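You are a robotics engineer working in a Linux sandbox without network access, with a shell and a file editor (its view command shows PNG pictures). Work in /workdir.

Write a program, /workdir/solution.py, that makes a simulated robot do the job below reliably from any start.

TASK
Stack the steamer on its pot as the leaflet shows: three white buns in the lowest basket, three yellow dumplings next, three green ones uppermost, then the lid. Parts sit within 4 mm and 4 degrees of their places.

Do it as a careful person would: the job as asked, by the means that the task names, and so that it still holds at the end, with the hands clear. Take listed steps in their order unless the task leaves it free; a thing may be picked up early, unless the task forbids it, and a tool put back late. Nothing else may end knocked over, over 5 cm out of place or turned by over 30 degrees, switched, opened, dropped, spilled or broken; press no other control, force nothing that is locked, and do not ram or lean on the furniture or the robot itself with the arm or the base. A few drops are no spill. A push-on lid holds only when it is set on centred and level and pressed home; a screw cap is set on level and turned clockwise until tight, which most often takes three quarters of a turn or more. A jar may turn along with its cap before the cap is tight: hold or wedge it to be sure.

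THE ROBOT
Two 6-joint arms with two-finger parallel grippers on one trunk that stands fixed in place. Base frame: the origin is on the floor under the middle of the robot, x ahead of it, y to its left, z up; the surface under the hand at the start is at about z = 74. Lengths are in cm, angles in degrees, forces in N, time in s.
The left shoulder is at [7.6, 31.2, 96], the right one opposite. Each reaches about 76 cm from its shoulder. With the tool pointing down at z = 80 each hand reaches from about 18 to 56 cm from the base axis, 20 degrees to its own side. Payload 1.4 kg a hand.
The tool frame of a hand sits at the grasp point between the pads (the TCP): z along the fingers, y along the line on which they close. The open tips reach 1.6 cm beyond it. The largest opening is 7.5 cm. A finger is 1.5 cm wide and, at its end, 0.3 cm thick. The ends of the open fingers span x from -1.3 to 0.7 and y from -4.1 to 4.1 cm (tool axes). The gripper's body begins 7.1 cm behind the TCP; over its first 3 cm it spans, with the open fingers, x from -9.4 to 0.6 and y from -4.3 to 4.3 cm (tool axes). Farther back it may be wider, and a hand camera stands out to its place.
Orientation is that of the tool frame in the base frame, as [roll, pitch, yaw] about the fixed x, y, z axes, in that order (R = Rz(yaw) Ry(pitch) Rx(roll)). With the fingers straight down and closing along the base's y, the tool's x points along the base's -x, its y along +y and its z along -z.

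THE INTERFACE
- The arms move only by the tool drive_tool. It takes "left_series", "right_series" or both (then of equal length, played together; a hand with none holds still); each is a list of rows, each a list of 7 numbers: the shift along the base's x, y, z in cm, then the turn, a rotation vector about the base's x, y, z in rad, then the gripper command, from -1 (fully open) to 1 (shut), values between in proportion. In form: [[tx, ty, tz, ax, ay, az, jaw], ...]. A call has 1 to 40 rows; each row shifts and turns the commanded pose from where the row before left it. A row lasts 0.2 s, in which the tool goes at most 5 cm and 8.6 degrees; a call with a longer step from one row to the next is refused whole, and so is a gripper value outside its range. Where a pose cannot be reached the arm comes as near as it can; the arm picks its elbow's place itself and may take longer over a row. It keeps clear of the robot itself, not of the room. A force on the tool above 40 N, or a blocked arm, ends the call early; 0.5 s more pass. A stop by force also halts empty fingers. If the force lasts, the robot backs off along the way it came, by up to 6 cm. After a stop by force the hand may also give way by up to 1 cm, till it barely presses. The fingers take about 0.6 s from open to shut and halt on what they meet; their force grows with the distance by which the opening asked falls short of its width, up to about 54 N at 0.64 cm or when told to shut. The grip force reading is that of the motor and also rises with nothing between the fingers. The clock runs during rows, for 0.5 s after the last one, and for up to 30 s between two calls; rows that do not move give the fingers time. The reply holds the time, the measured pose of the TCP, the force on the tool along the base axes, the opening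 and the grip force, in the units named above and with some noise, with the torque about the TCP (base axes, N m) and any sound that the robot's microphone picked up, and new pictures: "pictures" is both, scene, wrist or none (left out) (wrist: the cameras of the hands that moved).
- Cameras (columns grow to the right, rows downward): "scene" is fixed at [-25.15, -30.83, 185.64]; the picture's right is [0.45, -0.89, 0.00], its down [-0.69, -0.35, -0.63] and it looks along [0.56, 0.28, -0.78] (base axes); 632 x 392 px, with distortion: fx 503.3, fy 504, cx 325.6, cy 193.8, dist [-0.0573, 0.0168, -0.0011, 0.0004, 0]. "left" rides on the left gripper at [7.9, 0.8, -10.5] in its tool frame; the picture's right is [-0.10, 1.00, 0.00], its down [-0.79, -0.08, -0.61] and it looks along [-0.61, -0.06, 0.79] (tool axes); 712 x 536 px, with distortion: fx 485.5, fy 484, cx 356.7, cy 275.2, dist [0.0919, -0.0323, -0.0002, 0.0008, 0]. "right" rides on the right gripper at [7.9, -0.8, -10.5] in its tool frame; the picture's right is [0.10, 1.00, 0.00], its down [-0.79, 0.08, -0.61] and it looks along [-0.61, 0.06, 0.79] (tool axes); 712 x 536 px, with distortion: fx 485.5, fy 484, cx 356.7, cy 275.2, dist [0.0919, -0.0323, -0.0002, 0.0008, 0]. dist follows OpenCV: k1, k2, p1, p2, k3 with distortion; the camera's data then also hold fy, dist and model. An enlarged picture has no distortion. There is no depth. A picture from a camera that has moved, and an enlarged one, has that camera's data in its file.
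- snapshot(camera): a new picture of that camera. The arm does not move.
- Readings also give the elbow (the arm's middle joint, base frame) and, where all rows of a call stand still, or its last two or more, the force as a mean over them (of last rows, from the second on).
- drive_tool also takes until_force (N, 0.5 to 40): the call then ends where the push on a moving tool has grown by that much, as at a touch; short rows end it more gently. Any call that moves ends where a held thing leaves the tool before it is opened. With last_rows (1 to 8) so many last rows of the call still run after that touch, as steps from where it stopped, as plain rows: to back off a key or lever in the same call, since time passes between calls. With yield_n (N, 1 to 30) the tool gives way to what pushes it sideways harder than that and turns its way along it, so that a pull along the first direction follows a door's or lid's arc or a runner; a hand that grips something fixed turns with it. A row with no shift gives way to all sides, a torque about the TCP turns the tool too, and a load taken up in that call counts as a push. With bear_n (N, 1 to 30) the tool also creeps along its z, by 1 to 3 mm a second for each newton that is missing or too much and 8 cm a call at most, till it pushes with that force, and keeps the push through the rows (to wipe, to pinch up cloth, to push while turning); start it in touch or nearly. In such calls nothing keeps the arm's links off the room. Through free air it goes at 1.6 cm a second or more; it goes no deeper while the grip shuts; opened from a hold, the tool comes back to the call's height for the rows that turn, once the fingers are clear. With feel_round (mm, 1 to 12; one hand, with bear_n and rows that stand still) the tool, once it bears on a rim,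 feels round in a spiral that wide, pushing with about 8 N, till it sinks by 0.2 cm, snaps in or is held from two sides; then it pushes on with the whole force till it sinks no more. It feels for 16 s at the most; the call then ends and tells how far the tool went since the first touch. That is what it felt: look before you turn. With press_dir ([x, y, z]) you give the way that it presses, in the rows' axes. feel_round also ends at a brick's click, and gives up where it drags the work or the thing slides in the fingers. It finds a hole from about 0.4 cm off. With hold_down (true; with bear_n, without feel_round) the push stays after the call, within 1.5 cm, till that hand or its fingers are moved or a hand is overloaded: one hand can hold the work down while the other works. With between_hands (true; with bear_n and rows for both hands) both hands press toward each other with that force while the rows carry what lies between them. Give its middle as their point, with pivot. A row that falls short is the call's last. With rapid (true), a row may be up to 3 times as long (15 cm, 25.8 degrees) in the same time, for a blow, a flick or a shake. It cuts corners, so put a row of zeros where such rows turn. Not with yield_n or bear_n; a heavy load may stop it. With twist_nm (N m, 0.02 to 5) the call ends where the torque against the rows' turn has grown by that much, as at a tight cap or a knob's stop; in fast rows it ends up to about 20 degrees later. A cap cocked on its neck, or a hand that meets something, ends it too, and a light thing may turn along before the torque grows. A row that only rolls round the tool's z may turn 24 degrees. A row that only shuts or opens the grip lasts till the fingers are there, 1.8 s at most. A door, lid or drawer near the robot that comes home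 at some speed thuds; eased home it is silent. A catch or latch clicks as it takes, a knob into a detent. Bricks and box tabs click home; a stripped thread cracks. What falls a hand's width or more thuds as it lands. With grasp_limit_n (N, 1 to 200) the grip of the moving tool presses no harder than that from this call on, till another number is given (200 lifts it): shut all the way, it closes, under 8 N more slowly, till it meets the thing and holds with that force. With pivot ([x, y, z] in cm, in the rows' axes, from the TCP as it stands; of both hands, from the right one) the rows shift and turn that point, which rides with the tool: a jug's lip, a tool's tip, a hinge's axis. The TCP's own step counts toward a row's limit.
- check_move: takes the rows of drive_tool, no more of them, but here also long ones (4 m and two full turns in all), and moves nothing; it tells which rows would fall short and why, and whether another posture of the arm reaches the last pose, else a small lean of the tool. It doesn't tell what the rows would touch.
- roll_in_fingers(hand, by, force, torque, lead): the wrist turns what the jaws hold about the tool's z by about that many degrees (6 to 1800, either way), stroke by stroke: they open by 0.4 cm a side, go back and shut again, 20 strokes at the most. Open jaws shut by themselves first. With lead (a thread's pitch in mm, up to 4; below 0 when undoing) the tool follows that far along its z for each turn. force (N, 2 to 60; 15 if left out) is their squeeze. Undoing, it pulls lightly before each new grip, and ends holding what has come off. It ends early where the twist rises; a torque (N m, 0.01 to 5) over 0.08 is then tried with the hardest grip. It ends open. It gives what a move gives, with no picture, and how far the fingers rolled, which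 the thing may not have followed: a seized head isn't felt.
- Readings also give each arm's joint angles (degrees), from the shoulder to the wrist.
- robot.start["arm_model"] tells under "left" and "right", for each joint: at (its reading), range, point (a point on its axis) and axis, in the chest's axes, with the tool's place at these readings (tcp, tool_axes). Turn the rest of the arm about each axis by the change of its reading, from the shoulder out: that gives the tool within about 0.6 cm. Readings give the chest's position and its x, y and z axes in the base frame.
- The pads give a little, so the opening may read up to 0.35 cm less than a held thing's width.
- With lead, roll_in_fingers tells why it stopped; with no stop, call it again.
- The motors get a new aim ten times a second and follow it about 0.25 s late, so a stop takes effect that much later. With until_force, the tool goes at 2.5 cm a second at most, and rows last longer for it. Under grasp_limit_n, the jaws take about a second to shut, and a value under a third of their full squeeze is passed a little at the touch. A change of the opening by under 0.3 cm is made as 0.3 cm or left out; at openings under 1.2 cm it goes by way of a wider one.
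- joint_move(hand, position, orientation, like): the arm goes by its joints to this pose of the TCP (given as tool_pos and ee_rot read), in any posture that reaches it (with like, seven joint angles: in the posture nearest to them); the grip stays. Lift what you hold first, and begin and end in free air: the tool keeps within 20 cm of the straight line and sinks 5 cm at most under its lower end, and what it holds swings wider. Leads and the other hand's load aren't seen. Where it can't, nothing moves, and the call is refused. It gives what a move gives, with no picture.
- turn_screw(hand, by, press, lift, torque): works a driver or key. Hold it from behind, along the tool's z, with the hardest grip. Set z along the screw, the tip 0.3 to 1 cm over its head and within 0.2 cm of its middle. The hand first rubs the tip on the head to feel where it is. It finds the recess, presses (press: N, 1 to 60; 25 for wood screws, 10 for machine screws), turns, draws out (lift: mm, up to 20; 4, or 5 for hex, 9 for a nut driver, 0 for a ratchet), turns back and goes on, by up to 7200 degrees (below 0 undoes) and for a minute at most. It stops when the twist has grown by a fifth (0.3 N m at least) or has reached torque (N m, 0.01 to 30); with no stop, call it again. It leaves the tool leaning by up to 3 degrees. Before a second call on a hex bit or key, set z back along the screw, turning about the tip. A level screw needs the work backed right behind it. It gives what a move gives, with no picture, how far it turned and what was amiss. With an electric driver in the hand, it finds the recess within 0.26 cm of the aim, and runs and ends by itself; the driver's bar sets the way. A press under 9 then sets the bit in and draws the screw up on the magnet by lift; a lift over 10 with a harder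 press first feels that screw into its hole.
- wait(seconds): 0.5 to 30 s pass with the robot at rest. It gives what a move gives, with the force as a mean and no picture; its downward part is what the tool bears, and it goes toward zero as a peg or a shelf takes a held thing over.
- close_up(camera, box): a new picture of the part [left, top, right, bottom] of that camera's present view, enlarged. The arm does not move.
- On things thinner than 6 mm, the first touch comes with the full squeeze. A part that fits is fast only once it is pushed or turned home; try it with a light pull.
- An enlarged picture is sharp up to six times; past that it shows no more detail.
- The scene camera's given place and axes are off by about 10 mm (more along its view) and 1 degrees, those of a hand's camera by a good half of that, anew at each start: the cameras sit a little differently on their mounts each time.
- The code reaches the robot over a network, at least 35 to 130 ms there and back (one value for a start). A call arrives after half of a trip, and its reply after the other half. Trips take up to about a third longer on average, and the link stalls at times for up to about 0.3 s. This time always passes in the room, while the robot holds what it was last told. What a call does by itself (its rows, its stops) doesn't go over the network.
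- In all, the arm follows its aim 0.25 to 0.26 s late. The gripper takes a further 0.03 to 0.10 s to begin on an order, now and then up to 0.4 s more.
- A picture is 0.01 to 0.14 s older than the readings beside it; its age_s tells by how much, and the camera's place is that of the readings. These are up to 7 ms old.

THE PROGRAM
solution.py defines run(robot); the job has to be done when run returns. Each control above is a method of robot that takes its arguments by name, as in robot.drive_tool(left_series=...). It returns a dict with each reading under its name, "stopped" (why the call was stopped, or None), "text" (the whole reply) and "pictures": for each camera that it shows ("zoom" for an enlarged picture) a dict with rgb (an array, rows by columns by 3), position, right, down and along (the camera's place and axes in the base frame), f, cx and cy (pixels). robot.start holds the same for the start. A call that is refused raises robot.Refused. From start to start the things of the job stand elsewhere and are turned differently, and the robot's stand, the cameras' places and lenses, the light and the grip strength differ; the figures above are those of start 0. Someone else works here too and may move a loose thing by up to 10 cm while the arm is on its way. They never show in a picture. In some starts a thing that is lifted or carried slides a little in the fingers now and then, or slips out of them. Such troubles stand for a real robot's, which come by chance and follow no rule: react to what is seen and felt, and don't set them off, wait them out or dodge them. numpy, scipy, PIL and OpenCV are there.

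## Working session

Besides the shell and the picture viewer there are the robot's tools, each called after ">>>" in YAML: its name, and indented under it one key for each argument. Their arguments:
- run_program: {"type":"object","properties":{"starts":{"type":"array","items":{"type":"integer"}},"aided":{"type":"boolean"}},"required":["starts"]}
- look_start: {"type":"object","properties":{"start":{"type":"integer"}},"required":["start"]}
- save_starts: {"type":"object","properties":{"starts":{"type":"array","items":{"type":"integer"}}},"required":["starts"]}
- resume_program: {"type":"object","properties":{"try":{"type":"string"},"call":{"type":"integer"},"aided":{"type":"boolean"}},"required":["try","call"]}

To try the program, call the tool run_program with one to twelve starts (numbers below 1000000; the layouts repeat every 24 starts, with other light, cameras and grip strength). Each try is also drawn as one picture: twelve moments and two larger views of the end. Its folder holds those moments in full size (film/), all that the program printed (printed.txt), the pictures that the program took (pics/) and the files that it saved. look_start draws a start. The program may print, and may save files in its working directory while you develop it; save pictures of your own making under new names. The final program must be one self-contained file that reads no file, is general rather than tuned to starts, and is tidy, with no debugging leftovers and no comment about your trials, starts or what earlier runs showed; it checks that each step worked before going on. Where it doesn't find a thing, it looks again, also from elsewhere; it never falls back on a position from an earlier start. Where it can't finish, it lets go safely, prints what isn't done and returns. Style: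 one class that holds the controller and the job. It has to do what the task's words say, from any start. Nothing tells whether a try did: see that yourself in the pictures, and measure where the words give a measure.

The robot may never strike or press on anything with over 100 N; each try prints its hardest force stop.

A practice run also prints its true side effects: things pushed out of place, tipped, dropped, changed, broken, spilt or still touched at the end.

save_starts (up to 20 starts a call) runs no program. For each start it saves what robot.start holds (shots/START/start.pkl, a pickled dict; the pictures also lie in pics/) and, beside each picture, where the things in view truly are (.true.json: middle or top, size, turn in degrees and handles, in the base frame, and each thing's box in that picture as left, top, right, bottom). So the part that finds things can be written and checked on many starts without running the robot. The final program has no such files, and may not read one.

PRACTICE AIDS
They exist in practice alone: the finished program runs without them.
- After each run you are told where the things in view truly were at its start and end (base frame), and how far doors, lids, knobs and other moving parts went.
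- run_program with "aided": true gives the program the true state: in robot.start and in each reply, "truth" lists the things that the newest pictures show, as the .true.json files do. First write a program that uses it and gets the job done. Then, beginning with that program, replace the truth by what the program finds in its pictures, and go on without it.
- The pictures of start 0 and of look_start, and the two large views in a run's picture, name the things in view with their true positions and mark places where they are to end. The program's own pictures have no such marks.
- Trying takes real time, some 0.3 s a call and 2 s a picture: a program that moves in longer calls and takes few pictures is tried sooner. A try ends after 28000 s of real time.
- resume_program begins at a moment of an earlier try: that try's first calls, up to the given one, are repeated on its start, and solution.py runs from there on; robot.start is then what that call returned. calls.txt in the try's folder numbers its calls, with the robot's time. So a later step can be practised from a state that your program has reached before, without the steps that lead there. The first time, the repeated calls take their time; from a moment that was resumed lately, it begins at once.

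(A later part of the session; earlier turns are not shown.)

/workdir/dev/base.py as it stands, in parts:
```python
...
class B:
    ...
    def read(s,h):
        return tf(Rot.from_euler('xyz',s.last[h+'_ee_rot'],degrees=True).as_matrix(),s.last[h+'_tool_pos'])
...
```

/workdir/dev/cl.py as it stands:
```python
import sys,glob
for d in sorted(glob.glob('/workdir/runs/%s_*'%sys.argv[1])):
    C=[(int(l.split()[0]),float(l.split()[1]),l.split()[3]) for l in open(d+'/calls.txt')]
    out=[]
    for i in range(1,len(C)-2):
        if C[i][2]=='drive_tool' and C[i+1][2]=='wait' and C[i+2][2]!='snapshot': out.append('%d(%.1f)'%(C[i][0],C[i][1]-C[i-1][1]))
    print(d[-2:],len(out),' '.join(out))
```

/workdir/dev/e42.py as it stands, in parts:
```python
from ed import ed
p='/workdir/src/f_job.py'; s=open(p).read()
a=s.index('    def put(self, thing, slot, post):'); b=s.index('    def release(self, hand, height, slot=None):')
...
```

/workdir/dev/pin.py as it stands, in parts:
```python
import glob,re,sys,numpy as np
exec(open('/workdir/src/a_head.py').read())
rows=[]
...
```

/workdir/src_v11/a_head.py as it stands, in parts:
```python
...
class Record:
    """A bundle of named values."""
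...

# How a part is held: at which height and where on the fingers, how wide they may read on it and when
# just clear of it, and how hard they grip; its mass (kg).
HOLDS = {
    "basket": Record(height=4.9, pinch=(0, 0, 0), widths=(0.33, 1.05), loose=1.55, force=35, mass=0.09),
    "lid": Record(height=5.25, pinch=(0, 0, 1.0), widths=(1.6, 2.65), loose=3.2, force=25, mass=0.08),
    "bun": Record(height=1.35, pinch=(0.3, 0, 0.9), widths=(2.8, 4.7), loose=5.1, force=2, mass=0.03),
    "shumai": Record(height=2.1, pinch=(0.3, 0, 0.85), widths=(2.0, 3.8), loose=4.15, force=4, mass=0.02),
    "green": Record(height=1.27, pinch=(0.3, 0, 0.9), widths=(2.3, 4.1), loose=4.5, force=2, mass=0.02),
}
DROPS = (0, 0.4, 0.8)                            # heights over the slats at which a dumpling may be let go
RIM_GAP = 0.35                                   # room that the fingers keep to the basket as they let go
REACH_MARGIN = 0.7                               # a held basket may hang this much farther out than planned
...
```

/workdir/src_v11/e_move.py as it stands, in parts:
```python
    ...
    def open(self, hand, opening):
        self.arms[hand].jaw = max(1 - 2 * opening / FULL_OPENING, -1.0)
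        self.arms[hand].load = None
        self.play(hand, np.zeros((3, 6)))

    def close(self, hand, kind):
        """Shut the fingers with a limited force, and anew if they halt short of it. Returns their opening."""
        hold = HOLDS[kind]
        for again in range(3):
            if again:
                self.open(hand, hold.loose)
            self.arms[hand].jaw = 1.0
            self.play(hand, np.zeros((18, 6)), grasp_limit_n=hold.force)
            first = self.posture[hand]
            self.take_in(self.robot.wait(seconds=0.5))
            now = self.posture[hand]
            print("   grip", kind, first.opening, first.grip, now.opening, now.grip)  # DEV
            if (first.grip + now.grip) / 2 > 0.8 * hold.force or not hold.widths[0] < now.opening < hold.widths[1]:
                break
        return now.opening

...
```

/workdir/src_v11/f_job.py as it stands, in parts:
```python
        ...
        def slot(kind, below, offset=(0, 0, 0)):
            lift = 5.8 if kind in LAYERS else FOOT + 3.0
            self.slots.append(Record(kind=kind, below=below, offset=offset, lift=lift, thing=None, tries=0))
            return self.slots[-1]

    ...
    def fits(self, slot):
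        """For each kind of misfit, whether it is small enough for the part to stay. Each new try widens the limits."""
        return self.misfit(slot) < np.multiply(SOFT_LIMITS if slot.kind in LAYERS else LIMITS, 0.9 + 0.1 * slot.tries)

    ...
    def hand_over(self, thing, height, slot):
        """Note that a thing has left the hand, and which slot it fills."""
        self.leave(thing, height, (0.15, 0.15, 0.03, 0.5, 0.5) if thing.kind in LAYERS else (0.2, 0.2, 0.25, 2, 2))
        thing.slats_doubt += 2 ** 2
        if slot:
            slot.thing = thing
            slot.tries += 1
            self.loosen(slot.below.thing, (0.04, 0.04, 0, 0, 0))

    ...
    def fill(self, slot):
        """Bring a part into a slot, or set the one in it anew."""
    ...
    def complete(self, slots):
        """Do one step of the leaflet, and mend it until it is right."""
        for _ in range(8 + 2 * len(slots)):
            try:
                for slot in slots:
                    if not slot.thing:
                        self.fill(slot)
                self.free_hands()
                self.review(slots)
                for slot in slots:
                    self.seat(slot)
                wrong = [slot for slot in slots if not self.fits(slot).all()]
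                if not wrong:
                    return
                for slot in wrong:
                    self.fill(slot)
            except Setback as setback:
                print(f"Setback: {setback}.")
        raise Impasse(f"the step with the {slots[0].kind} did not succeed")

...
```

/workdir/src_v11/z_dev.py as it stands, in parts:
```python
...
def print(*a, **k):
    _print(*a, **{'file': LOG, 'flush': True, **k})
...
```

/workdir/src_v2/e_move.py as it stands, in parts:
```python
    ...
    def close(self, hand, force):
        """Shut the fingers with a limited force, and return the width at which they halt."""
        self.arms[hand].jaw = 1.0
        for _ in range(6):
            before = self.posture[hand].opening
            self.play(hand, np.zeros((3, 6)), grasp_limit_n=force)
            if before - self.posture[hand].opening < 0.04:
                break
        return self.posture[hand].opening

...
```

```bash
cd /workdir; PYTHONPATH=dev python - <<'E'
import re
def sub(f,a,b):
    s=open(f).read(); assert s.count(a)==1,(f,a,s.count(a)); open(f,'w').write(s.replace(a,b))
s=open('src/a_head.py').read()
old=s[s.index("# How a part is held"):s.index("DROPS = ")]
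new='''# How a part is held: at which height and where on the fingers, how wide they may read on it and when
# just clear of it, the limit of their force in each attempt at a firm hold; its mass (kg).
SOFTLY = (1, 1, 1, 1, 2, 2, 2)
HOLDS = {
    "basket": Record(height=4.9, pinch=(0, 0, 0), widths=(0.33, 1.05), loose=1.55, forces=(35, 35), mass=0.09),
    "lid": Record(height=5.25, pinch=(0, 0, 1.0), widths=(1.6, 2.65), loose=3.2, forces=(25, 25), mass=0.08),
    "bun": Record(height=1.35, pinch=(0.3, 0, 0.9), widths=(2.8, 4.7), loose=5.1, forces=SOFTLY, mass=0.03),
    "shumai": Record(height=2.1, pinch=(0.3, 0, 0.85), widths=(2.0, 3.8), loose=4.15, forces=(4, 4, 4), mass=0.02),
    "green": Record(height=1.27, pinch=(0.3, 0, 0.9), widths=(2.3, 4.1), loose=4.5, forces=SOFTLY, mass=0.02),
}
'''
sub('src/a_head.py',old,new)
sub('src/e_move.py','''        """Shut the fingers with a limited force, and anew if they halt short of it. Returns their opening."""
        hold = HOLDS[kind]
        for again in range(3):
            if again:
                self.open(hand, hold.loose)
''','''        """Shut the fingers with a limited force, and anew while their hold is too light. Returns their opening.

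        The fingers halt some way past their limit, so soft food is first tried with less than it needs.
        """
        hold = HOLDS[kind]
        for again, force in enumerate(hold.forces):
            if again:
                self.open(hand, hold.loose + 0.07 * ((again - 1) % 3))
''')
sub('src/e_move.py','grasp_limit_n=hold.force)','grasp_limit_n=force)')
sub('src/e_move.py','> 0.8 * hold.force or not hold.widths[0] < now.opening < hold.widths[1]:','> 0.8 * max(hold.forces) or now.opening < hold.widths[0]:')
sub('src/f_job.py','0.9 + 0.1 * slot.tries)','1 + 0.1 * slot.tries)')
sub('src/f_job.py','Each new try widens the limits."""','Mending widens the limits."""')
sub('src/f_job.py','''            slot.tries += 1
''','')
sub('src/f_job.py','''                for slot in wrong:
                    self.fill(slot)
''','''                for slot in wrong:
                    slot.tries += 1
                    self.fill(slot)
''')
E
./final.sh; python dev/lint.py solution.py; awk 'length>120' solution.py; grep -n "\.force\b" solution.py; diff final_v11.py solution.py
python - <<'E'
import sys; sys.path.insert(0,'/workdir')
import solution as S, numpy as np
s=object.__new__(S.Steamer); log=[]
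class R:
    def wait(self,seconds): return None
s.robot=R(); s.arms={'left':S.Record(jaw=0,load=None)}; s.take_in=lambda r:None
for kind,seq in (('bun',[(4.35,.7)]*5+[(4.0,2.5)]),('green',[(3.5,2.1)]),('basket',[(0.7,34)]),('shumai',[(3.3,2)]*3),('lid',[(0,7)])):
    it=iter(seq)
    def play(h,rows,**o):
        log.append((round(s.arms[h].jaw,2),o))
        if o: w,f=next(it); s.posture={h:S.Record(opening=w,grip=f)}
    s.play=play; log.clear(); print(kind,s.close('left',kind),log)
E
for d in runs/046_*; do stat -c '%y' $d/calls.txt | cut -c12-19; done | tr '\n' ' '
```

```text
unused top ['run']
Record unused methods []
Setback unused methods []
Impasse unused methods []
Steamer unused methods []
unused fields []
no docstring: ['__init__']
113c113,114
< # just clear of it, and how hard they grip; its mass (kg).
---
> # just clear of it, the limit of their force in each attempt at a firm hold; its mass (kg).
> SOFTLY = (1, 1, 1, 1, 2, 2, 2)
115,119c116,120
<     "basket": Record(height=4.9, pinch=(0, 0, 0), widths=(0.33, 1.05), loose=1.55, force=35, mass=0.09),
<     "lid": Record(height=5.25, pinch=(0, 0, 1.0), widths=(1.6, 2.65), loose=3.2, force=25, mass=0.08),
<     "bun": Record(height=1.35, pinch=(0.3, 0, 0.9), widths=(2.8, 4.7), loose=5.1, force=2, mass=0.03),
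<     "shumai": Record(height=2.1, pinch=(0.3, 0, 0.85), widths=(2.0, 3.8), loose=4.15, force=4, mass=0.02),
<     "green": Record(height=1.27, pinch=(0.3, 0, 0.9), widths=(2.3, 4.1), loose=4.5, force=2, mass=0.02),
---
>     "basket": Record(height=4.9, pinch=(0, 0, 0), widths=(0.33, 1.05), loose=1.55, forces=(35, 35), mass=0.09),
>     "lid": Record(height=5.25, pinch=(0, 0, 1.0), widths=(1.6, 2.65), loose=3.2, forces=(25, 25), mass=0.08),
>     "bun": Record(height=1.35, pinch=(0.3, 0, 0.9), widths=(2.8, 4.7), loose=5.1, forces=SOFTLY, mass=0.03),
>     "shumai": Record(height=2.1, pinch=(0.3, 0, 0.85), widths=(2.0, 3.8), loose=4.15, forces=(4, 4, 4), mass=0.02),
>     "green": Record(height=1.27, pinch=(0.3, 0, 0.9), widths=(2.3, 4.1), loose=4.5, forces=SOFTLY, mass=0.02),
1471c1472,1475
<         """Shut the fingers with a limited force, and anew if they halt short of it. Returns their opening."""
---
>         """Shut the fingers with a limited force, and anew while their hold is too light. Returns their opening.
> 
>         The fingers halt some way past their limit, so soft food is first tried with less than it needs.
>         """
1473c1477
<         for again in range(3):
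---
>         for again, force in enumerate(hold.forces):
1475c1479
<                 self.open(hand, hold.loose)
---
>                 self.open(hand, hold.loose + 0.07 * ((again - 1) % 3))
1477c1481
<             self.play(hand, np.zeros((18, 6)), grasp_limit_n=hold.force)
---
>             self.play(hand, np.zeros((18, 6)), grasp_limit_n=force)
1481c1485
<             if (first.grip + now.grip) / 2 > 0.8 * hold.force or not hold.widths[0] < now.opening < hold.widths[1]:
---
>             if (first.grip + now.grip) / 2 > 0.8 * max(hold.forces) or now.opening < hold.widths[0]:
1619,1620c1623,1624
<         """For each kind of misfit, whether it is small enough for the part to stay. Each new try widens the limits."""
<         return self.misfit(slot) < np.multiply(SOFT_LIMITS if slot.kind in LAYERS else LIMITS, 0.9 + 0.1 * slot.tries)
---
>         """For each kind of misfit, whether it is small enough for the part to stay. Mending widens the limits."""
>         return self.misfit(slot) < np.multiply(SOFT_LIMITS if slot.kind in LAYERS else LIMITS, 1 + 0.1 * slot.tries)
1795d1798
<             slot.tries += 1
1926a1930
>                     slot.tries += 1
bun 4.0 [(1.0, {'grasp_limit_n': 1}), (-0.36, {}), (1.0, {'grasp_limit_n': 1}), (-0.38, {}), (1.0, {'grasp_limit_n': 1}), (-0.4, {}), (1.0, {'grasp_limit_n': 1}), (-0.36, {}), (1.0, {'grasp_limit_n': 2}), (-0.38, {}), (1.0, {'grasp_limit_n': 2})]
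green 3.5 [(1.0, {'grasp_limit_n': 1})]
basket 0.7 [(1.0, {'grasp_limit_n': 35})]
shumai 3.3 [(1.0, {'grasp_limit_n': 4}), (-0.11, {}), (1.0, {'grasp_limit_n': 4}), (-0.13, {}), (1.0, {'grasp_limit_n': 4})]
lid 0 [(1.0, {'grasp_limit_n': 25})]
00:00:00 00:00:00 00:00:00 00:00:00 00:00:00 00:00:00 00:00:00 00:00:00 00:00:00 00:00:00 
```

```bash
cd /workdir; cp solution.py final_v12.py; cp -r src src_v12
```

```text
(no output)
```

>>> run_program:
  starts: [110,111,112,113,114,115,116,117,118,119]

```text
start 110: the program ran to its end; ended at 1117 s after 569 calls; force stops 0; side effects: none; picture: runs/047_start110/film.png
truly, at the start (base frame, cm): steamer pot middle [63.3, 3.9, 77.0], turned -135.0 degrees; steamer basket middle [72.8, 37.9, 76.9], turned -132.0 degrees; pork bun middle [60.3, 24.0, 76.9], turned -92.0 degrees; pork bun middle [42.0, 12.9, 76.9], turned 108.0 degrees; pork bun middle [54.8, 17.9, 76.9], turned -12.0 degrees; steamer basket middle [79.1, 17.2, 76.9], turned -127.0 degrees; shumai dumpling middle [36.5, 6.8, 76.8], turned -172.0 degrees; shumai dumpling middle [58.5, 31.2, 76.8], turned -132.0 degrees; shumai dumpling middle [49.4, 11.8, 76.8], turned 68.0 degrees; steamer basket middle [47.7, -14.4, 76.9], turned -88.0 degrees; cabbage dumpling middle [53.0, 25.1, 76.8], turned -52.0 degrees; cabbage dumpling middle [43.9, 5.7, 76.8], turned 148.0 degrees; cabbage dumpling middle [47.5, 19.0, 76.8], turned 28.0 degrees; steamer lid middle [30.4, -6.7, 76.9], turned -139.0 degrees; dumpling board middle [49.8, 17.0, 74.6], turned -132.0 degrees
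truly, at the end (base frame, cm): steamer pot middle [63.3, 3.9, 77.0], turned -135.0 degrees; steamer basket middle [63.3, 4.0, 82.1], turned -136.0 degrees; steamer basket middle [63.3, 4.0, 87.1], turned -136.0 degrees; steamer basket middle [63.2, 4.0, 92.1], turned -136.0 degrees; steamer lid middle [63.2, 3.9, 97.1], turned -173.0 degrees; dumpling board middle [49.8, 16.9, 74.6], turned -132.0 degrees
The basket is 1.2 mm and 0.2 degrees off its place.
The bun is 0.7 mm and 0.1 degrees off its place.
The bun is 2.5 mm and 0.1 degrees off its place.
The bun is 1.2 mm and 0.1 degrees off its place.
The basket is 0.6 mm and 0.2 degrees off its place.
The shumai is 0.8 mm and 0.1 degrees off its place.
The shumai is 1.2 mm and 0.1 degrees off its place.
The shumai is 1.3 mm and 0.1 degrees off its place.
The basket is 0.9 mm and 0.4 degrees off its place.
The green is 2.2 mm and 0.1 degrees off its place.
The green is 1.8 mm and 0.1 degrees off its place.
The green is 1.7 mm and 0.1 degrees off its place.
The lid is 0.8 mm and 0.1 degrees off its place.
The steamer is stacked.

start 111: the program ran to its end; ended at 1168 s after 611 calls; force stops 0; side effects: st bun0 broken; picture: runs/047_start111/film.png
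truly, at the start (base frame, cm): steamer pot middle [63.3, 3.9, 77.0], turned -135.0 degrees; steamer basket middle [74.1, 38.9, 76.9], turned -135.0 degrees; pork bun middle [62.7, 24.4, 76.9], turned -94.0 degrees; pork bun middle [44.0, 14.0, 76.9], turned 106.0 degrees; pork bun middle [57.0, 18.5, 76.9], turned -14.0 degrees; steamer basket middle [79.8, 16.7, 76.9], turned -130.0 degrees; shumai dumpling middle [38.3, 8.1, 76.8], turned -174.0 degrees; shumai dumpling middle [61.1, 31.6, 76.8], turned -134.0 degrees; shumai dumpling middle [51.3, 12.6, 76.8], turned 66.0 degrees; steamer basket middle [49.0, -12.2, 76.9], turned -95.0 degrees; cabbage dumpling middle [55.4, 25.7, 76.8], turned -54.0 degrees; cabbage dumpling middle [45.6, 6.7, 76.8], turned 146.0 degrees; cabbage dumpling middle [49.7, 19.9, 76.8], turned 26.0 degrees; steamer lid middle [31.0, -3.2, 76.9], turned -135.0 degrees; dumpling board middle [51.9, 17.7, 74.6], turned -134.0 degrees
truly, at the end (base frame, cm): steamer pot middle [63.3, 3.9, 77.0], turned -135.0 degrees; steamer basket middle [63.4, 3.8, 82.1], turned -135.0 degrees; steamer basket middle [63.4, 3.8, 87.1], turned -135.0 degrees; steamer basket middle [63.3, 3.7, 92.1], turned -135.0 degrees; steamer lid middle [63.4, 3.8, 97.1], turned 144.0 degrees; knurled nut middle [15.7, -44.0, 74.7], turned -135.0 degrees; knurled nut middle [20.5, -48.8, 74.7], turned -135.0 degrees; bearing block middle [16.3, -53.0, 75.6], turned -135.0 degrees; bridge bar middle [9.0, -54.0, 74.6], turned -135.0 degrees; side frame middle [5.1, -57.8, 78.4], turned -135.0 degrees; dumpling board middle [51.9, 17.7, 74.6], turned -134.0 degrees
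The basket is 1.3 mm and 0.1 degrees off its place.
The bun is 1.3 mm and 0.2 degrees off its place.
The bun is 2.1 mm and 0.2 degrees off its place.
The bun is 1.9 mm and 0.2 degrees off its place.
The basket is 1.7 mm and 0.2 degrees off its place.
The shumai is 1.6 mm and 0.1 degrees off its place.
The shumai is 2.9 mm and 0.1 degrees off its place.
The shumai is 1.5 mm and 0.1 degrees off its place.
The basket is 1.0 mm and 0.2 degrees off its place.
The green is 1.4 mm and 0.1 degrees off its place.
The green is 2.2 mm and 0.1 degrees off its place.
The green is 1.5 mm and 0.1 degrees off its place.
The lid is 1.7 mm and 0.1 degrees off its place.
The steamer is stacked.

start 112: the program ran to its end; ended at 1389 s after 696 calls; force stops 0; side effects: none; picture: runs/047_start112/film.png
truly, at the start (base frame, cm): steamer pot middle [63.3, 3.9, 77.0], turned -135.0 degrees; steamer basket middle [74.7, 39.1, 76.9], turned -137.0 degrees; pork bun middle [59.3, 23.1, 76.9], turned -94.0 degrees; pork bun middle [40.6, 12.6, 76.9], turned 106.0 degrees; pork bun middle [53.6, 17.2, 76.9], turned -14.0 degrees; steamer basket middle [79.4, 18.2, 76.9], turned -115.0 degrees; shumai dumpling middle [34.9, 6.7, 76.8], turned -174.0 degrees; shumai dumpling middle [57.7, 30.3, 76.8], turned -134.0 degrees; shumai dumpling middle [47.9, 11.3, 76.8], turned 66.0 degrees; steamer basket middle [47.2, -13.5, 76.9], turned -73.0 degrees; cabbage dumpling middle [52.0, 24.4, 76.8], turned -54.0 degrees; cabbage dumpling middle [42.2, 5.4, 76.8], turned 146.0 degrees; cabbage dumpling middle [46.3, 18.5, 76.8], turned 26.0 degrees; steamer lid middle [27.6, -7.6, 76.9], turned -133.0 degrees; dumpling board middle [48.6, 16.4, 74.6], turned -134.0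 degrees
truly, at the end (base frame, cm): steamer pot middle [63.3, 3.9, 77.0], turned -135.0 degrees; steamer basket middle [63.1, 4.1, 82.1], turned -136.0 degrees; steamer basket middle [63.1, 4.1, 87.1], turned -135.0 degrees; steamer basket middle [63.1, 4.1, 92.1], turned -136.0 degrees; steamer lid middle [63.2, 4.1, 97.1], turned 158.0 degrees; dumpling board middle [49.0, 16.0, 74.6], turned -134.0 degrees
The basket is 1.4 mm and 0.2 degrees off its place.
The bun is 2.8 mm and 0.2 degrees off its place.
The bun is 3.0 mm and 0.2 degrees off its place.
The bun is 2.5 mm and 0.2 degrees off its place.
The basket is 2.3 mm and 0.3 degrees off its place.
The shumai is 2.3 mm and 0.1 degrees off its place.
The shumai is 2.6 mm and 0.1 degrees off its place.
The shumai is 2.0 mm and 0.1 degrees off its place.
The basket is 2.3 mm and 0.3 degrees off its place.
The green is 1.4 mm and 0.1 degrees off its place.
The green is 1.8 mm and 0.1 degrees off its place.
The green is 2.6 mm and 0.1 degrees off its place.
The lid is 1.9 mm and 0.1 degrees off its place.
The steamer is stacked.

start 113: the program ran to its end; ended at 1072 s after 535 calls; force stops 0; side effects: none; picture: runs/047_start113/film.png
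truly, at the start (base frame, cm): steamer pot middle [63.3, 3.9, 77.0], turned -135.0 degrees; steamer basket middle [74.7, 37.0, 76.9], turned -135.0 degrees; pork bun middle [61.9, 22.7, 76.9], turned -95.0 degrees; pork bun middle [43.0, 12.6, 76.9], turned 105.0 degrees; pork bun middle [56.1, 16.9, 76.9], turned -15.0 degrees; steamer basket middle [80.5, 18.4, 76.9], turned -121.0 degrees; shumai dumpling middle [37.2, 6.8, 76.8], turned -175.0 degrees; shumai dumpling middle [60.4, 30.0, 76.8], turned -135.0 degrees; shumai dumpling middle [50.3, 11.1, 76.8], turned 65.0 degrees; steamer basket middle [49.0, -12.2, 76.9], turned -95.0 degrees; cabbage dumpling middle [54.6, 24.2, 76.8], turned -55.0 degrees; cabbage dumpling middle [44.5, 5.3, 76.8], turned 145.0 degrees; cabbage dumpling middle [48.8, 18.4, 76.8], turned 25.0 degrees; steamer lid middle [27.7, -8.7, 76.9], turned -130.0 degrees; dumpling board middle [51.0, 16.2, 74.6], turned -135.0 degrees; knurled nut middle [15.7, -44.0, 74.7], turned -135.0 degrees
truly, at the end (base frame, cm): steamer pot middle [63.3, 3.9, 77.0], turned -135.0 degrees; steamer basket middle [63.3, 3.9, 82.1], turned -135.0 degrees; steamer basket middle [63.1, 4.0, 87.1], turned -135.0 degrees; steamer basket middle [63.2, 3.8, 92.1], turned -135.0 degrees; steamer lid middle [63.2, 4.0, 97.1], turned 179.0 degrees; knurled nut middle [15.7, -44.0, 74.7], turned -135.0 degrees; knurled nut middle [20.5, -48.8, 74.7], turned -135.0 degrees; dough ramp middle [17.7, -62.2, 76.9], turned -135.0 degrees; dumpling board middle [51.0, 16.2, 74.6], turned -135.0 degrees
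The basket is 0.7 mm and 0.2 degrees off its place.
The bun is 2.8 mm and 0.1 degrees off its place.
The bun is 1.0 mm and 0.1 degrees off its place.
The bun is 1.4 mm and 0.1 degrees off its place.
The basket is 1.3 mm and 0.4 degrees off its place.
The shumai is 1.7 mm and 0.1 degrees off its place.
The shumai is 2.0 mm and 0.1 degrees off its place.
The shumai is 2.2 mm and 0.1 degrees off its place.
The basket is 1.4 mm and 0.2 degrees off its place.
The green is 0.6 mm and 0.1 degrees off its place.
The green is 1.7 mm and 0.1 degrees off its place.
The green is 0.9 mm and 0.1 degrees off its place.
The lid is 1.2 mm and 0.1 degrees off its place.
The steamer is stacked.

start 114: the program ran to its end; ended at 1279 s after 664 calls; force stops 0; side effects: none; picture: runs/047_start114/film.png
truly, at the start (base frame, cm): steamer pot middle [63.3, 3.9, 77.0], turned -135.0 degrees; steamer basket middle [76.7, 40.8, 76.9], turned -129.0 degrees; pork bun middle [62.6, 24.9, 76.9], turned -95.0 degrees; pork bun middle [43.8, 14.6, 76.9], turned 105.0 degrees; pork bun middle [56.9, 19.0, 76.9], turned -15.0 degrees; steamer basket middle [81.0, 18.9, 76.9], turned -114.0 degrees; shumai dumpling middle [38.1, 8.8, 76.8], turned -175.0 degrees; shumai dumpling middle [61.1, 32.1, 76.8], turned -135.0 degrees; shumai dumpling middle [51.1, 13.2, 76.8], turned 65.0 degrees; steamer basket middle [49.0, -12.2, 76.9], turned -95.0 degrees; cabbage dumpling middle [55.3, 26.3, 76.8], turned -55.0 degrees; cabbage dumpling middle [45.4, 7.3, 76.8], turned 145.0 degrees; cabbage dumpling middle [49.6, 20.4, 76.8], turned 25.0 degrees; steamer lid middle [29.1, -6.8, 76.9], turned -136.0 degrees; dumpling board middle [51.8, 18.3, 74.6], turned -135.0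 degrees
truly, at the end (base frame, cm): steamer pot middle [63.3, 3.9, 77.0], turned -135.0 degrees; steamer basket middle [63.3, 3.9, 82.1], turned -135.0 degrees; steamer basket middle [63.2, 3.9, 92.1], turned -136.0 degrees; steamer basket middle [63.3, 3.9, 87.1], turned -136.0 degrees; steamer lid middle [63.4, 3.8, 97.1], turned 169.0 degrees; knurled nut middle [15.7, -44.0, 74.7], turned -135.0 degrees; dumpling board middle [51.8, 18.2, 74.6], turned -134.0 degrees
The basket is 0.5 mm and 0.2 degrees off its place.
The bun is 3.0 mm and 0.2 degrees off its place.
The bun is 2.1 mm and 0.2 degrees off its place.
The bun is 2.2 mm and 0.2 degrees off its place.
The basket is 0.8 mm and 0.2 degrees off its place.
The shumai is 1.5 mm and 0.2 degrees off its place.
The shumai is 2.0 mm and 0.2 degrees off its place.
The shumai is 0.7 mm and 0.2 degrees off its place.
The basket is 0.7 mm and 0.2 degrees off its place.
Setback: a green is no longer where it was.
The green is 1.0 mm and 0.1 degrees off its place.
The green is 2.7 mm and 0.1 degrees off its place.
The green is 2.2 mm and 0.1 degrees off its place.
Setback: the lid slipped out of the right hand.
The lid is 1.7 mm and 0.1 degrees off its place.
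The steamer is stacked.

start 115: the program ran to its end; ended at 1088 s after 576 calls; force stops 0; side effects: none; picture: runs/047_start115/film.png
truly, at the start (base frame, cm): steamer pot middle [63.3, 3.9, 77.0], turned -135.0 degrees; steamer basket middle [76.5, 39.5, 76.9], turned -132.0 degrees; pork bun middle [60.4, 23.7, 76.9], turned -93.0 degrees; pork bun middle [41.8, 13.1, 76.9], turned 107.0 degrees; pork bun middle [54.7, 17.8, 76.9], turned -13.0 degrees; steamer basket middle [79.4, 18.2, 76.9], turned -115.0 degrees; shumai dumpling middle [36.2, 7.1, 76.8], turned -173.0 degrees; shumai dumpling middle [58.7, 31.0, 76.8], turned -133.0 degrees; shumai dumpling middle [49.1, 11.8, 76.8], turned 67.0 degrees; steamer basket middle [47.1, -15.4, 76.9], turned -80.0 degrees; cabbage dumpling middle [53.0, 25.0, 76.8], turned -53.0 degrees; cabbage dumpling middle [43.5, 5.8, 76.8], turned 147.0 degrees; cabbage dumpling middle [47.4, 19.0, 76.8], turned 27.0 degrees; steamer lid middle [29.3, -5.5, 76.9], turned -138.0 degrees; dumpling board middle [49.7, 16.9, 74.6], turned -133.0 degrees
truly, at the end (base frame, cm): steamer pot middle [63.3, 3.9, 77.0], turned -135.0 degrees; steamer basket middle [63.4, 4.0, 82.1], turned -135.0 degrees; steamer basket middle [63.3, 4.0, 87.1], turned -135.0 degrees; steamer basket middle [63.4, 3.9, 92.1], turned -135.0 degrees; steamer lid middle [63.2, 3.9, 97.1], turned -45.0 degrees; knurled nut middle [15.7, -44.0, 74.7], turned -135.0 degrees; knurled nut middle [20.5, -48.8, 74.7], turned -135.0 degrees; bearing block middle [16.3, -53.0, 75.6], turned -135.0 degrees; dough ramp middle [17.7, -62.2, 76.9], turned -135.0 degrees; side frame middle [5.1, -57.8, 78.4], turned -135.0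 degrees; dumpling board middle [50.0, 16.7, 74.6], turned -132.0 degrees
The basket is 1.4 mm and 0.2 degrees off its place.
The bun is 2.7 mm and 0.2 degrees off its place.
The bun is 2.7 mm and 0.2 degrees off its place.
The bun is 1.6 mm and 0.2 degrees off its place.
The basket is 1.2 mm and 0.3 degrees off its place.
The shumai is 2.8 mm and 0.2 degrees off its place.
The shumai is 2.4 mm and 0.2 degrees off its place.
The shumai is 1.1 mm and 0.2 degrees off its place.
The basket is 0.7 mm and 0.3 degrees off its place.
The green is 1.6 mm and 0.1 degrees off its place.
The green is 1.6 mm and 0.1 degrees off its place.
The green is 0.9 mm and 0.1 degrees off its place.
The lid is 2.2 mm and 0.1 degrees off its place.
The steamer is stacked.

start 116: the program ran to its end; ended at 1303 s after 697 calls; force stops 0; side effects: none; picture: runs/047_start116/film.png
truly, at the start (base frame, cm): steamer pot middle [63.3, 3.9, 77.0], turned -135.0 degrees; steamer basket middle [75.8, 40.8, 76.9], turned -139.0 degrees; pork bun middle [60.3, 22.5, 76.9], turned -96.0 degrees; pork bun middle [41.3, 12.7, 76.9], turned 104.0 degrees; pork bun middle [54.5, 16.8, 76.9], turned -16.0 degrees; steamer basket middle [80.7, 15.4, 76.9], turned -138.0 degrees; shumai dumpling middle [35.4, 7.0, 76.8], turned -176.0 degrees; shumai dumpling middle [59.0, 29.8, 76.8], turned -136.0 degrees; shumai dumpling middle [48.6, 11.1, 76.8], turned 64.0 degrees; steamer basket middle [47.8, -14.7, 76.9], turned -107.0 degrees; cabbage dumpling middle [53.1, 24.1, 76.8], turned -56.0 degrees; cabbage dumpling middle [42.7, 5.4, 76.8], turned 144.0 degrees; cabbage dumpling middle [47.2, 18.4, 76.8], turned 24.0 degrees; steamer lid middle [30.0, -6.6, 76.9],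 turned -135.0 degrees; dumpling board middle [49.4, 16.2, 74.6], turned -136.0 degrees; knurled nut middle [15.7, -44.0, 74.7], turned -135.0 degrees
truly, at the end (base frame, cm): steamer pot middle [63.3, 3.9, 77.0], turned -135.0 degrees; steamer basket middle [63.4, 3.8, 82.1], turned -135.0 degrees; steamer basket middle [63.5, 3.9, 92.1], turned -135.0 degrees; steamer basket middle [63.6, 3.7, 87.1], turned -135.0 degrees; steamer lid middle [63.4, 3.9, 97.1], turned -104.0 degrees; knurled nut middle [15.7, -44.0, 74.7], turned -135.0 degrees; knurled nut middle [20.5, -48.8, 74.7], turned -135.0 degrees; bearing block middle [16.3, -53.0, 75.6], turned -135.0 degrees; bridge bar middle [9.0, -54.0, 74.6], turned -135.0 degrees; dough ramp middle [17.7, -62.2, 76.9], turned -135.0 degrees; side frame middle [5.1, -57.8, 78.4], turned -135.0 degrees; dumpling board middle [49.4, 16.2, 74.6], turned -136.0 degrees
The basket is 1.2 mm and 0.2 degrees off its place.
The bun is 1.1 mm and 0.3 degrees off its place.
The bun is 0.8 mm and 0.3 degrees off its place.
The bun is 1.2 mm and 0.2 degrees off its place.
The basket is 0.8 mm and 0.2 degrees off its place.
The shumai is 0.9 mm and 0.1 degrees off its place.
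The shumai is 1.3 mm and 0.1 degrees off its place.
The shumai is 2.5 mm and 0.1 degrees off its place.
Setback: the left hand was stopped.
The basket is 2.1 mm and 0.2 degrees off its place.
The green is 2.5 mm and 0.2 degrees off its place.
The green is 1.3 mm and 0.2 degrees off its place.
The green is 2.5 mm and 0.2 degrees off its place.
The lid is 1.5 mm and 0.2 degrees off its place.
The steamer is stacked.

start 117: the program ran to its end; ended at 1150 s after 576 calls; force stops 0; side effects: none; picture: runs/047_start117/film.png
truly, at the start (base frame, cm): steamer pot middle [63.3, 3.9, 77.0], turned -135.0 degrees; steamer basket middle [72.7, 38.1, 76.9], turned -136.0 degrees; pork bun middle [61.9, 23.1, 76.9], turned -95.0 degrees; pork bun middle [43.0, 13.1, 76.9], turned 105.0 degrees; pork bun middle [56.1, 17.3, 76.9], turned -15.0 degrees; steamer basket middle [79.5, 20.3, 76.9], turned -137.0 degrees; shumai dumpling middle [37.2, 7.3, 76.8], turned -175.0 degrees; shumai dumpling middle [60.5, 30.4, 76.8], turned -135.0 degrees; shumai dumpling middle [50.3, 11.6, 76.8], turned 65.0 degrees; steamer basket middle [49.0, -12.2, 76.9], turned -95.0 degrees; cabbage dumpling middle [54.6, 24.6, 76.8], turned -55.0 degrees; cabbage dumpling middle [44.5, 5.8, 76.8], turned 145.0 degrees; cabbage dumpling middle [48.8, 18.9, 76.8], turned 25.0 degrees; steamer lid middle [27.9, -7.6, 76.9], turned -142.0 degrees; dumpling board middle [51.0, 16.7, 74.6], turned -135.0 degrees
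truly, at the end (base frame, cm): steamer pot middle [63.3, 3.9, 77.0], turned -135.0 degrees; steamer basket middle [63.3, 3.8, 82.1], turned -135.0 degrees; steamer basket middle [63.2, 3.9, 87.1], turned -135.0 degrees; steamer basket middle [63.2, 3.9, 92.1], turned -135.0 degrees; steamer lid middle [63.2, 4.0, 97.1], turned 161.0 degrees; knurled nut middle [20.5, -48.8, 74.7], turned -135.0 degrees; bearing block middle [16.3, -53.0, 75.6], turned -135.0 degrees; dough ramp middle [17.7, -62.2, 76.9], turned -135.0 degrees; dumpling board middle [51.0, 16.7, 74.6], turned -135.0 degrees
The basket is 0.6 mm and 0.2 degrees off its place.
The bun is 0.6 mm and 0.1 degrees off its place.
The bun is 1.5 mm and 0.1 degrees off its place.
The bun is 0.9 mm and 0.1 degrees off its place.
The basket is 1.6 mm and 0.2 degrees off its place.
The shumai is 1.7 mm and 0.1 degrees off its place.
The shumai is 1.8 mm and 0.1 degrees off its place.
The shumai is 1.1 mm and 0.1 degrees off its place.
The basket is 0.9 mm and 0.2 degrees off its place.
The green is 1.5 mm and 0.1 degrees off its place.
The green is 0.7 mm and 0.1 degrees off its place.
The green is 1.1 mm and 0.1 degrees off its place.
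The lid is 1.1 mm and 0.1 degrees off its place.
The steamer is stacked.

start 118: the program ran to its end; ended at 1119 s after 594 calls; force stops 0; side effects: none; picture: runs/047_start118/film.png
truly, at the start (base frame, cm): steamer pot middle [63.3, 3.9, 77.0], turned -135.0 degrees; steamer basket middle [74.3, 39.0, 76.9], turned -129.0 degrees; pork bun middle [60.2, 22.0, 76.9], turned -95.0 degrees; pork bun middle [41.3, 11.8, 76.9], turned 105.0 degrees; pork bun middle [54.4, 16.2, 76.9], turned -15.0 degrees; steamer basket middle [78.5, 19.1, 76.9], turned -135.0 degrees; shumai dumpling middle [35.5, 6.0, 76.8], turned -175.0 degrees; shumai dumpling middle [58.7, 29.3, 76.8], turned -135.0 degrees; shumai dumpling middle [48.6, 10.4, 76.8], turned 65.0 degrees; steamer basket middle [48.8, -15.3, 76.9], turned -82.0 degrees; cabbage dumpling middle [52.9, 23.5, 76.8], turned -55.0 degrees; cabbage dumpling middle [42.8, 4.6, 76.8], turned 145.0 degrees; cabbage dumpling middle [47.1, 17.7, 76.8], turned 25.0 degrees; steamer lid middle [28.5, -6.3, 76.9], turned -138.0 degrees; dumpling board middle [49.3, 15.5, 74.6], turned -135.0 degrees; knurled nut middle [15.7, -44.0, 74.7], turned -135.0 degrees
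truly, at the end (base frame, cm): steamer pot middle [63.3, 3.9, 77.0], turned -135.0 degrees; steamer basket middle [63.4, 4.0, 82.1], turned -135.0 degrees; steamer basket middle [63.3, 3.9, 87.1], turned -136.0 degrees; steamer basket middle [63.4, 4.0, 92.1], turned -136.0 degrees; steamer lid middle [63.3, 4.0, 97.1], turned 180.0 degrees; knurled nut middle [15.7, -44.0, 74.7], turned -135.0 degrees; knurled nut middle [20.5, -48.8, 74.7], turned -135.0 degrees; bearing block middle [16.3, -53.0, 75.6], turned -135.0 degrees; bridge bar middle [9.0, -54.0, 74.6], turned -135.0 degrees; dough ramp middle [17.7, -62.2, 76.9], turned -135.0 degrees; side frame middle [5.1, -57.8, 78.4], turned -135.0 degrees; dumpling board middle [49.6, 15.2, 74.6], turned -134.0 degrees
The basket is 0.7 mm and 0.2 degrees off its place.
The bun is 2.8 mm and 0.2 degrees off its place.
The bun is 1.7 mm and 0.2 degrees off its place.
The bun is 2.2 mm and 0.2 degrees off its place.
The basket is 0.5 mm and 0.6 degrees off its place.
The shumai is 2.3 mm and 0.2 degrees off its place.
The shumai is 0.9 mm and 0.1 degrees off its place.
The shumai is 1.4 mm and 0.1 degrees off its place.
The basket is 0.7 mm and 0.3 degrees off its place.
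The green is 1.7 mm and 0.1 degrees off its place.
The green is 1.9 mm and 0.1 degrees off its place.
The green is 1.4 mm and 0.1 degrees off its place.
The lid is 1.1 mm and 0.2 degrees off its place.
The steamer is stacked.

start 119: the program ran to its end; ended at 1103 s after 571 calls; force stops 0; side effects: none; picture: runs/047_start119/film.png
truly, at the start (base frame, cm): steamer pot middle [63.3, 3.9, 77.0], turned -135.0 degrees; steamer basket middle [75.6, 41.6, 76.9], turned -135.0 degrees; pork bun middle [61.2, 23.4, 76.9], turned -96.0 degrees; pork bun middle [42.1, 13.7, 76.9], turned 104.0 degrees; pork bun middle [55.3, 17.7, 76.9], turned -16.0 degrees; steamer basket middle [79.4, 18.2, 76.9], turned -115.0 degrees; shumai dumpling middle [36.2, 8.0, 76.8], turned -176.0 degrees; shumai dumpling middle [59.9, 30.7, 76.8], turned -136.0 degrees; shumai dumpling middle [49.4, 12.1, 76.8], turned 64.0 degrees; steamer basket middle [49.0, -12.2, 76.9], turned -95.0 degrees; cabbage dumpling middle [53.9, 25.1, 76.8], turned -56.0 degrees; cabbage dumpling middle [43.5, 6.4, 76.8], turned 144.0 degrees; cabbage dumpling middle [48.0, 19.4, 76.8], turned 24.0 degrees; steamer lid middle [26.8, -8.9, 76.9], turned -139.0 degrees; dumpling board middle [50.2, 17.1, 74.6], turned -136.0 degrees
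truly, at the end (base frame, cm): steamer pot middle [63.3, 3.9, 77.0], turned -135.0 degrees; steamer basket middle [63.4, 3.9, 82.1], turned -136.0 degrees; steamer basket middle [63.3, 3.9, 87.1], turned -135.0 degrees; steamer basket middle [63.4, 4.0, 92.1], turned -135.0 degrees; steamer lid middle [63.4, 3.9, 97.1], turned 162.0 degrees; knurled nut middle [15.7, -44.0, 74.7], turned -135.0 degrees; knurled nut middle [20.5, -48.8, 74.7], turned -135.0 degrees; bearing block middle [16.3, -53.0, 75.6], turned -135.0 degrees; dough ramp middle [17.7, -62.2, 76.9], turned -135.0 degrees; side frame middle [5.1, -57.8, 78.4], turned -135.0 degrees; dumpling board middle [50.6, 16.8, 74.6], turned -135.0 degrees
The basket is 1.0 mm and 0.5 degrees off its place.
The bun is 2.3 mm and 0.1 degrees off its place.
The bun is 2.4 mm and 0.1 degrees off its place.
The bun is 2.7 mm and 0.1 degrees off its place.
The basket is 0.6 mm and 0.4 degrees off its place.
The shumai is 0.7 mm and 0.1 degrees off its place.
The shumai is 2.9 mm and 0.1 degrees off its place.
The shumai is 1.5 mm and 0.1 degrees off its place.
The basket is 1.6 mm and 0.2 degrees off its place.
The green is 2.5 mm and 0.1 degrees off its place.
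The green is 2.6 mm and 0.1 degrees off its place.
The green is 2.8 mm and 0.1 degrees off its place.
The lid is 1.3 mm and 0.1 degrees off its place.
The steamer is stacked.
```

```bash
cd /workdir; python dev/cl.py 047
```

```text
10 15 55(5.4) 98(5.9) 130(6.0) 133(4.6) 168(5.3) 223(5.2) 269(5.8) 302(5.9) 335(5.7) 374(5.2) 418(5.8) 452(5.9) 486(5.2) 489(4.4) 535(5.4)
11 19 54(5.1) 97(5.7) 100(5.1) 132(5.7) 169(4.9) 228(5.1) 271(6.0) 301(6.0) 333(5.8) 375(5.7) 418(5.3) 462(5.7) 465(4.5) 468(4.6) 496(5.1) 499(4.6) 502(4.6) 534(5.1) 577(5.2)
12 25 55(5.4) 100(5.8) 138(5.9) 141(4.6) 144(4.8) 147(4.9) 180(5.7) 183(5.0) 186(4.4) 227(5.5) 270(5.8) 299(5.7) 337(5.9) 340(4.6) 379(5.2) 418(5.3) 459(5.2) 500(5.4) 545(5.8) 578(5.9) 613(5.9) 616(4.6) 619(4.6) 622(4.7) 661(5.7)
13 15 55(5.8) 97(5.8) 128(5.8) 159(5.1) 208(5.4) 253(6.0) 283(6.0) 313(6.0) 351(5.4) 393(5.8) 425(5.8) 455(5.8) 458(4.6) 461(4.4) 501(5.7)
14 18 57(5.3) 100(5.7) 136(5.8) 139(4.5) 142(4.6) 178(5.0) 181(4.7) 230(5.4) 285(6.0) 318(5.7) 352(5.8) 403(5.4) 447(5.8) 481(5.8) 547(5.2) 550(4.6) 591(5.6) 623(5.6)
15 19 56(5.2) 99(5.8) 134(5.7) 137(4.6) 166(5.8) 169(4.4) 228(5.2) 274(6.0) 304(6.0) 337(5.9) 379(5.2) 423(5.9) 426(4.5) 464(5.2) 496(5.2) 499(4.6) 502(4.7) 505(4.6) 544(5.3)
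16 19 56(5.4) 101(6.4) 129(5.2) 132(4.6) 172(5.8) 215(5.6) 260(5.8) 292(5.7) 326(5.8) 381(5.6) 451(5.6) 498(5.6) 551(5.8) 554(4.6) 579(5.2) 582(4.5) 585(4.6) 622(5.2) 662(5.4)
17 15 56(5.4) 99(5.9) 136(5.9) 171(5.1) 223(5.5) 280(5.8) 308(5.8) 340(5.8) 382(5.5) 426(5.8) 455(5.8) 458(4.6) 461(4.7) 491(5.8) 545(5.7)
18 18 55(5.3) 96(5.8) 99(4.6) 135(5.8) 169(5.8) 172(4.4) 228(5.4) 273(5.8) 276(4.6) 279(4.6) 318(5.7) 353(5.7) 356(4.5) 399(5.6) 444(5.8) 477(5.8) 510(5.0) 551(5.5)
19 18 54(5.4) 97(5.8) 130(5.8) 133(4.5) 167(5.8) 170(4.6) 173(4.6) 176(4.5) 219(5.4) 262(5.7) 293(5.6) 328(5.8) 370(5.4) 414(5.8) 417(4.5) 454(5.8) 486(5.1) 531(5.4)
```

```bash
cd /workdir && cmp solution.py final_v12.py && echo same && python3 -m py_compile solution.py && echo compiles && wc -l solution.py
```

```text
same
compiles
1970 solution.py
```

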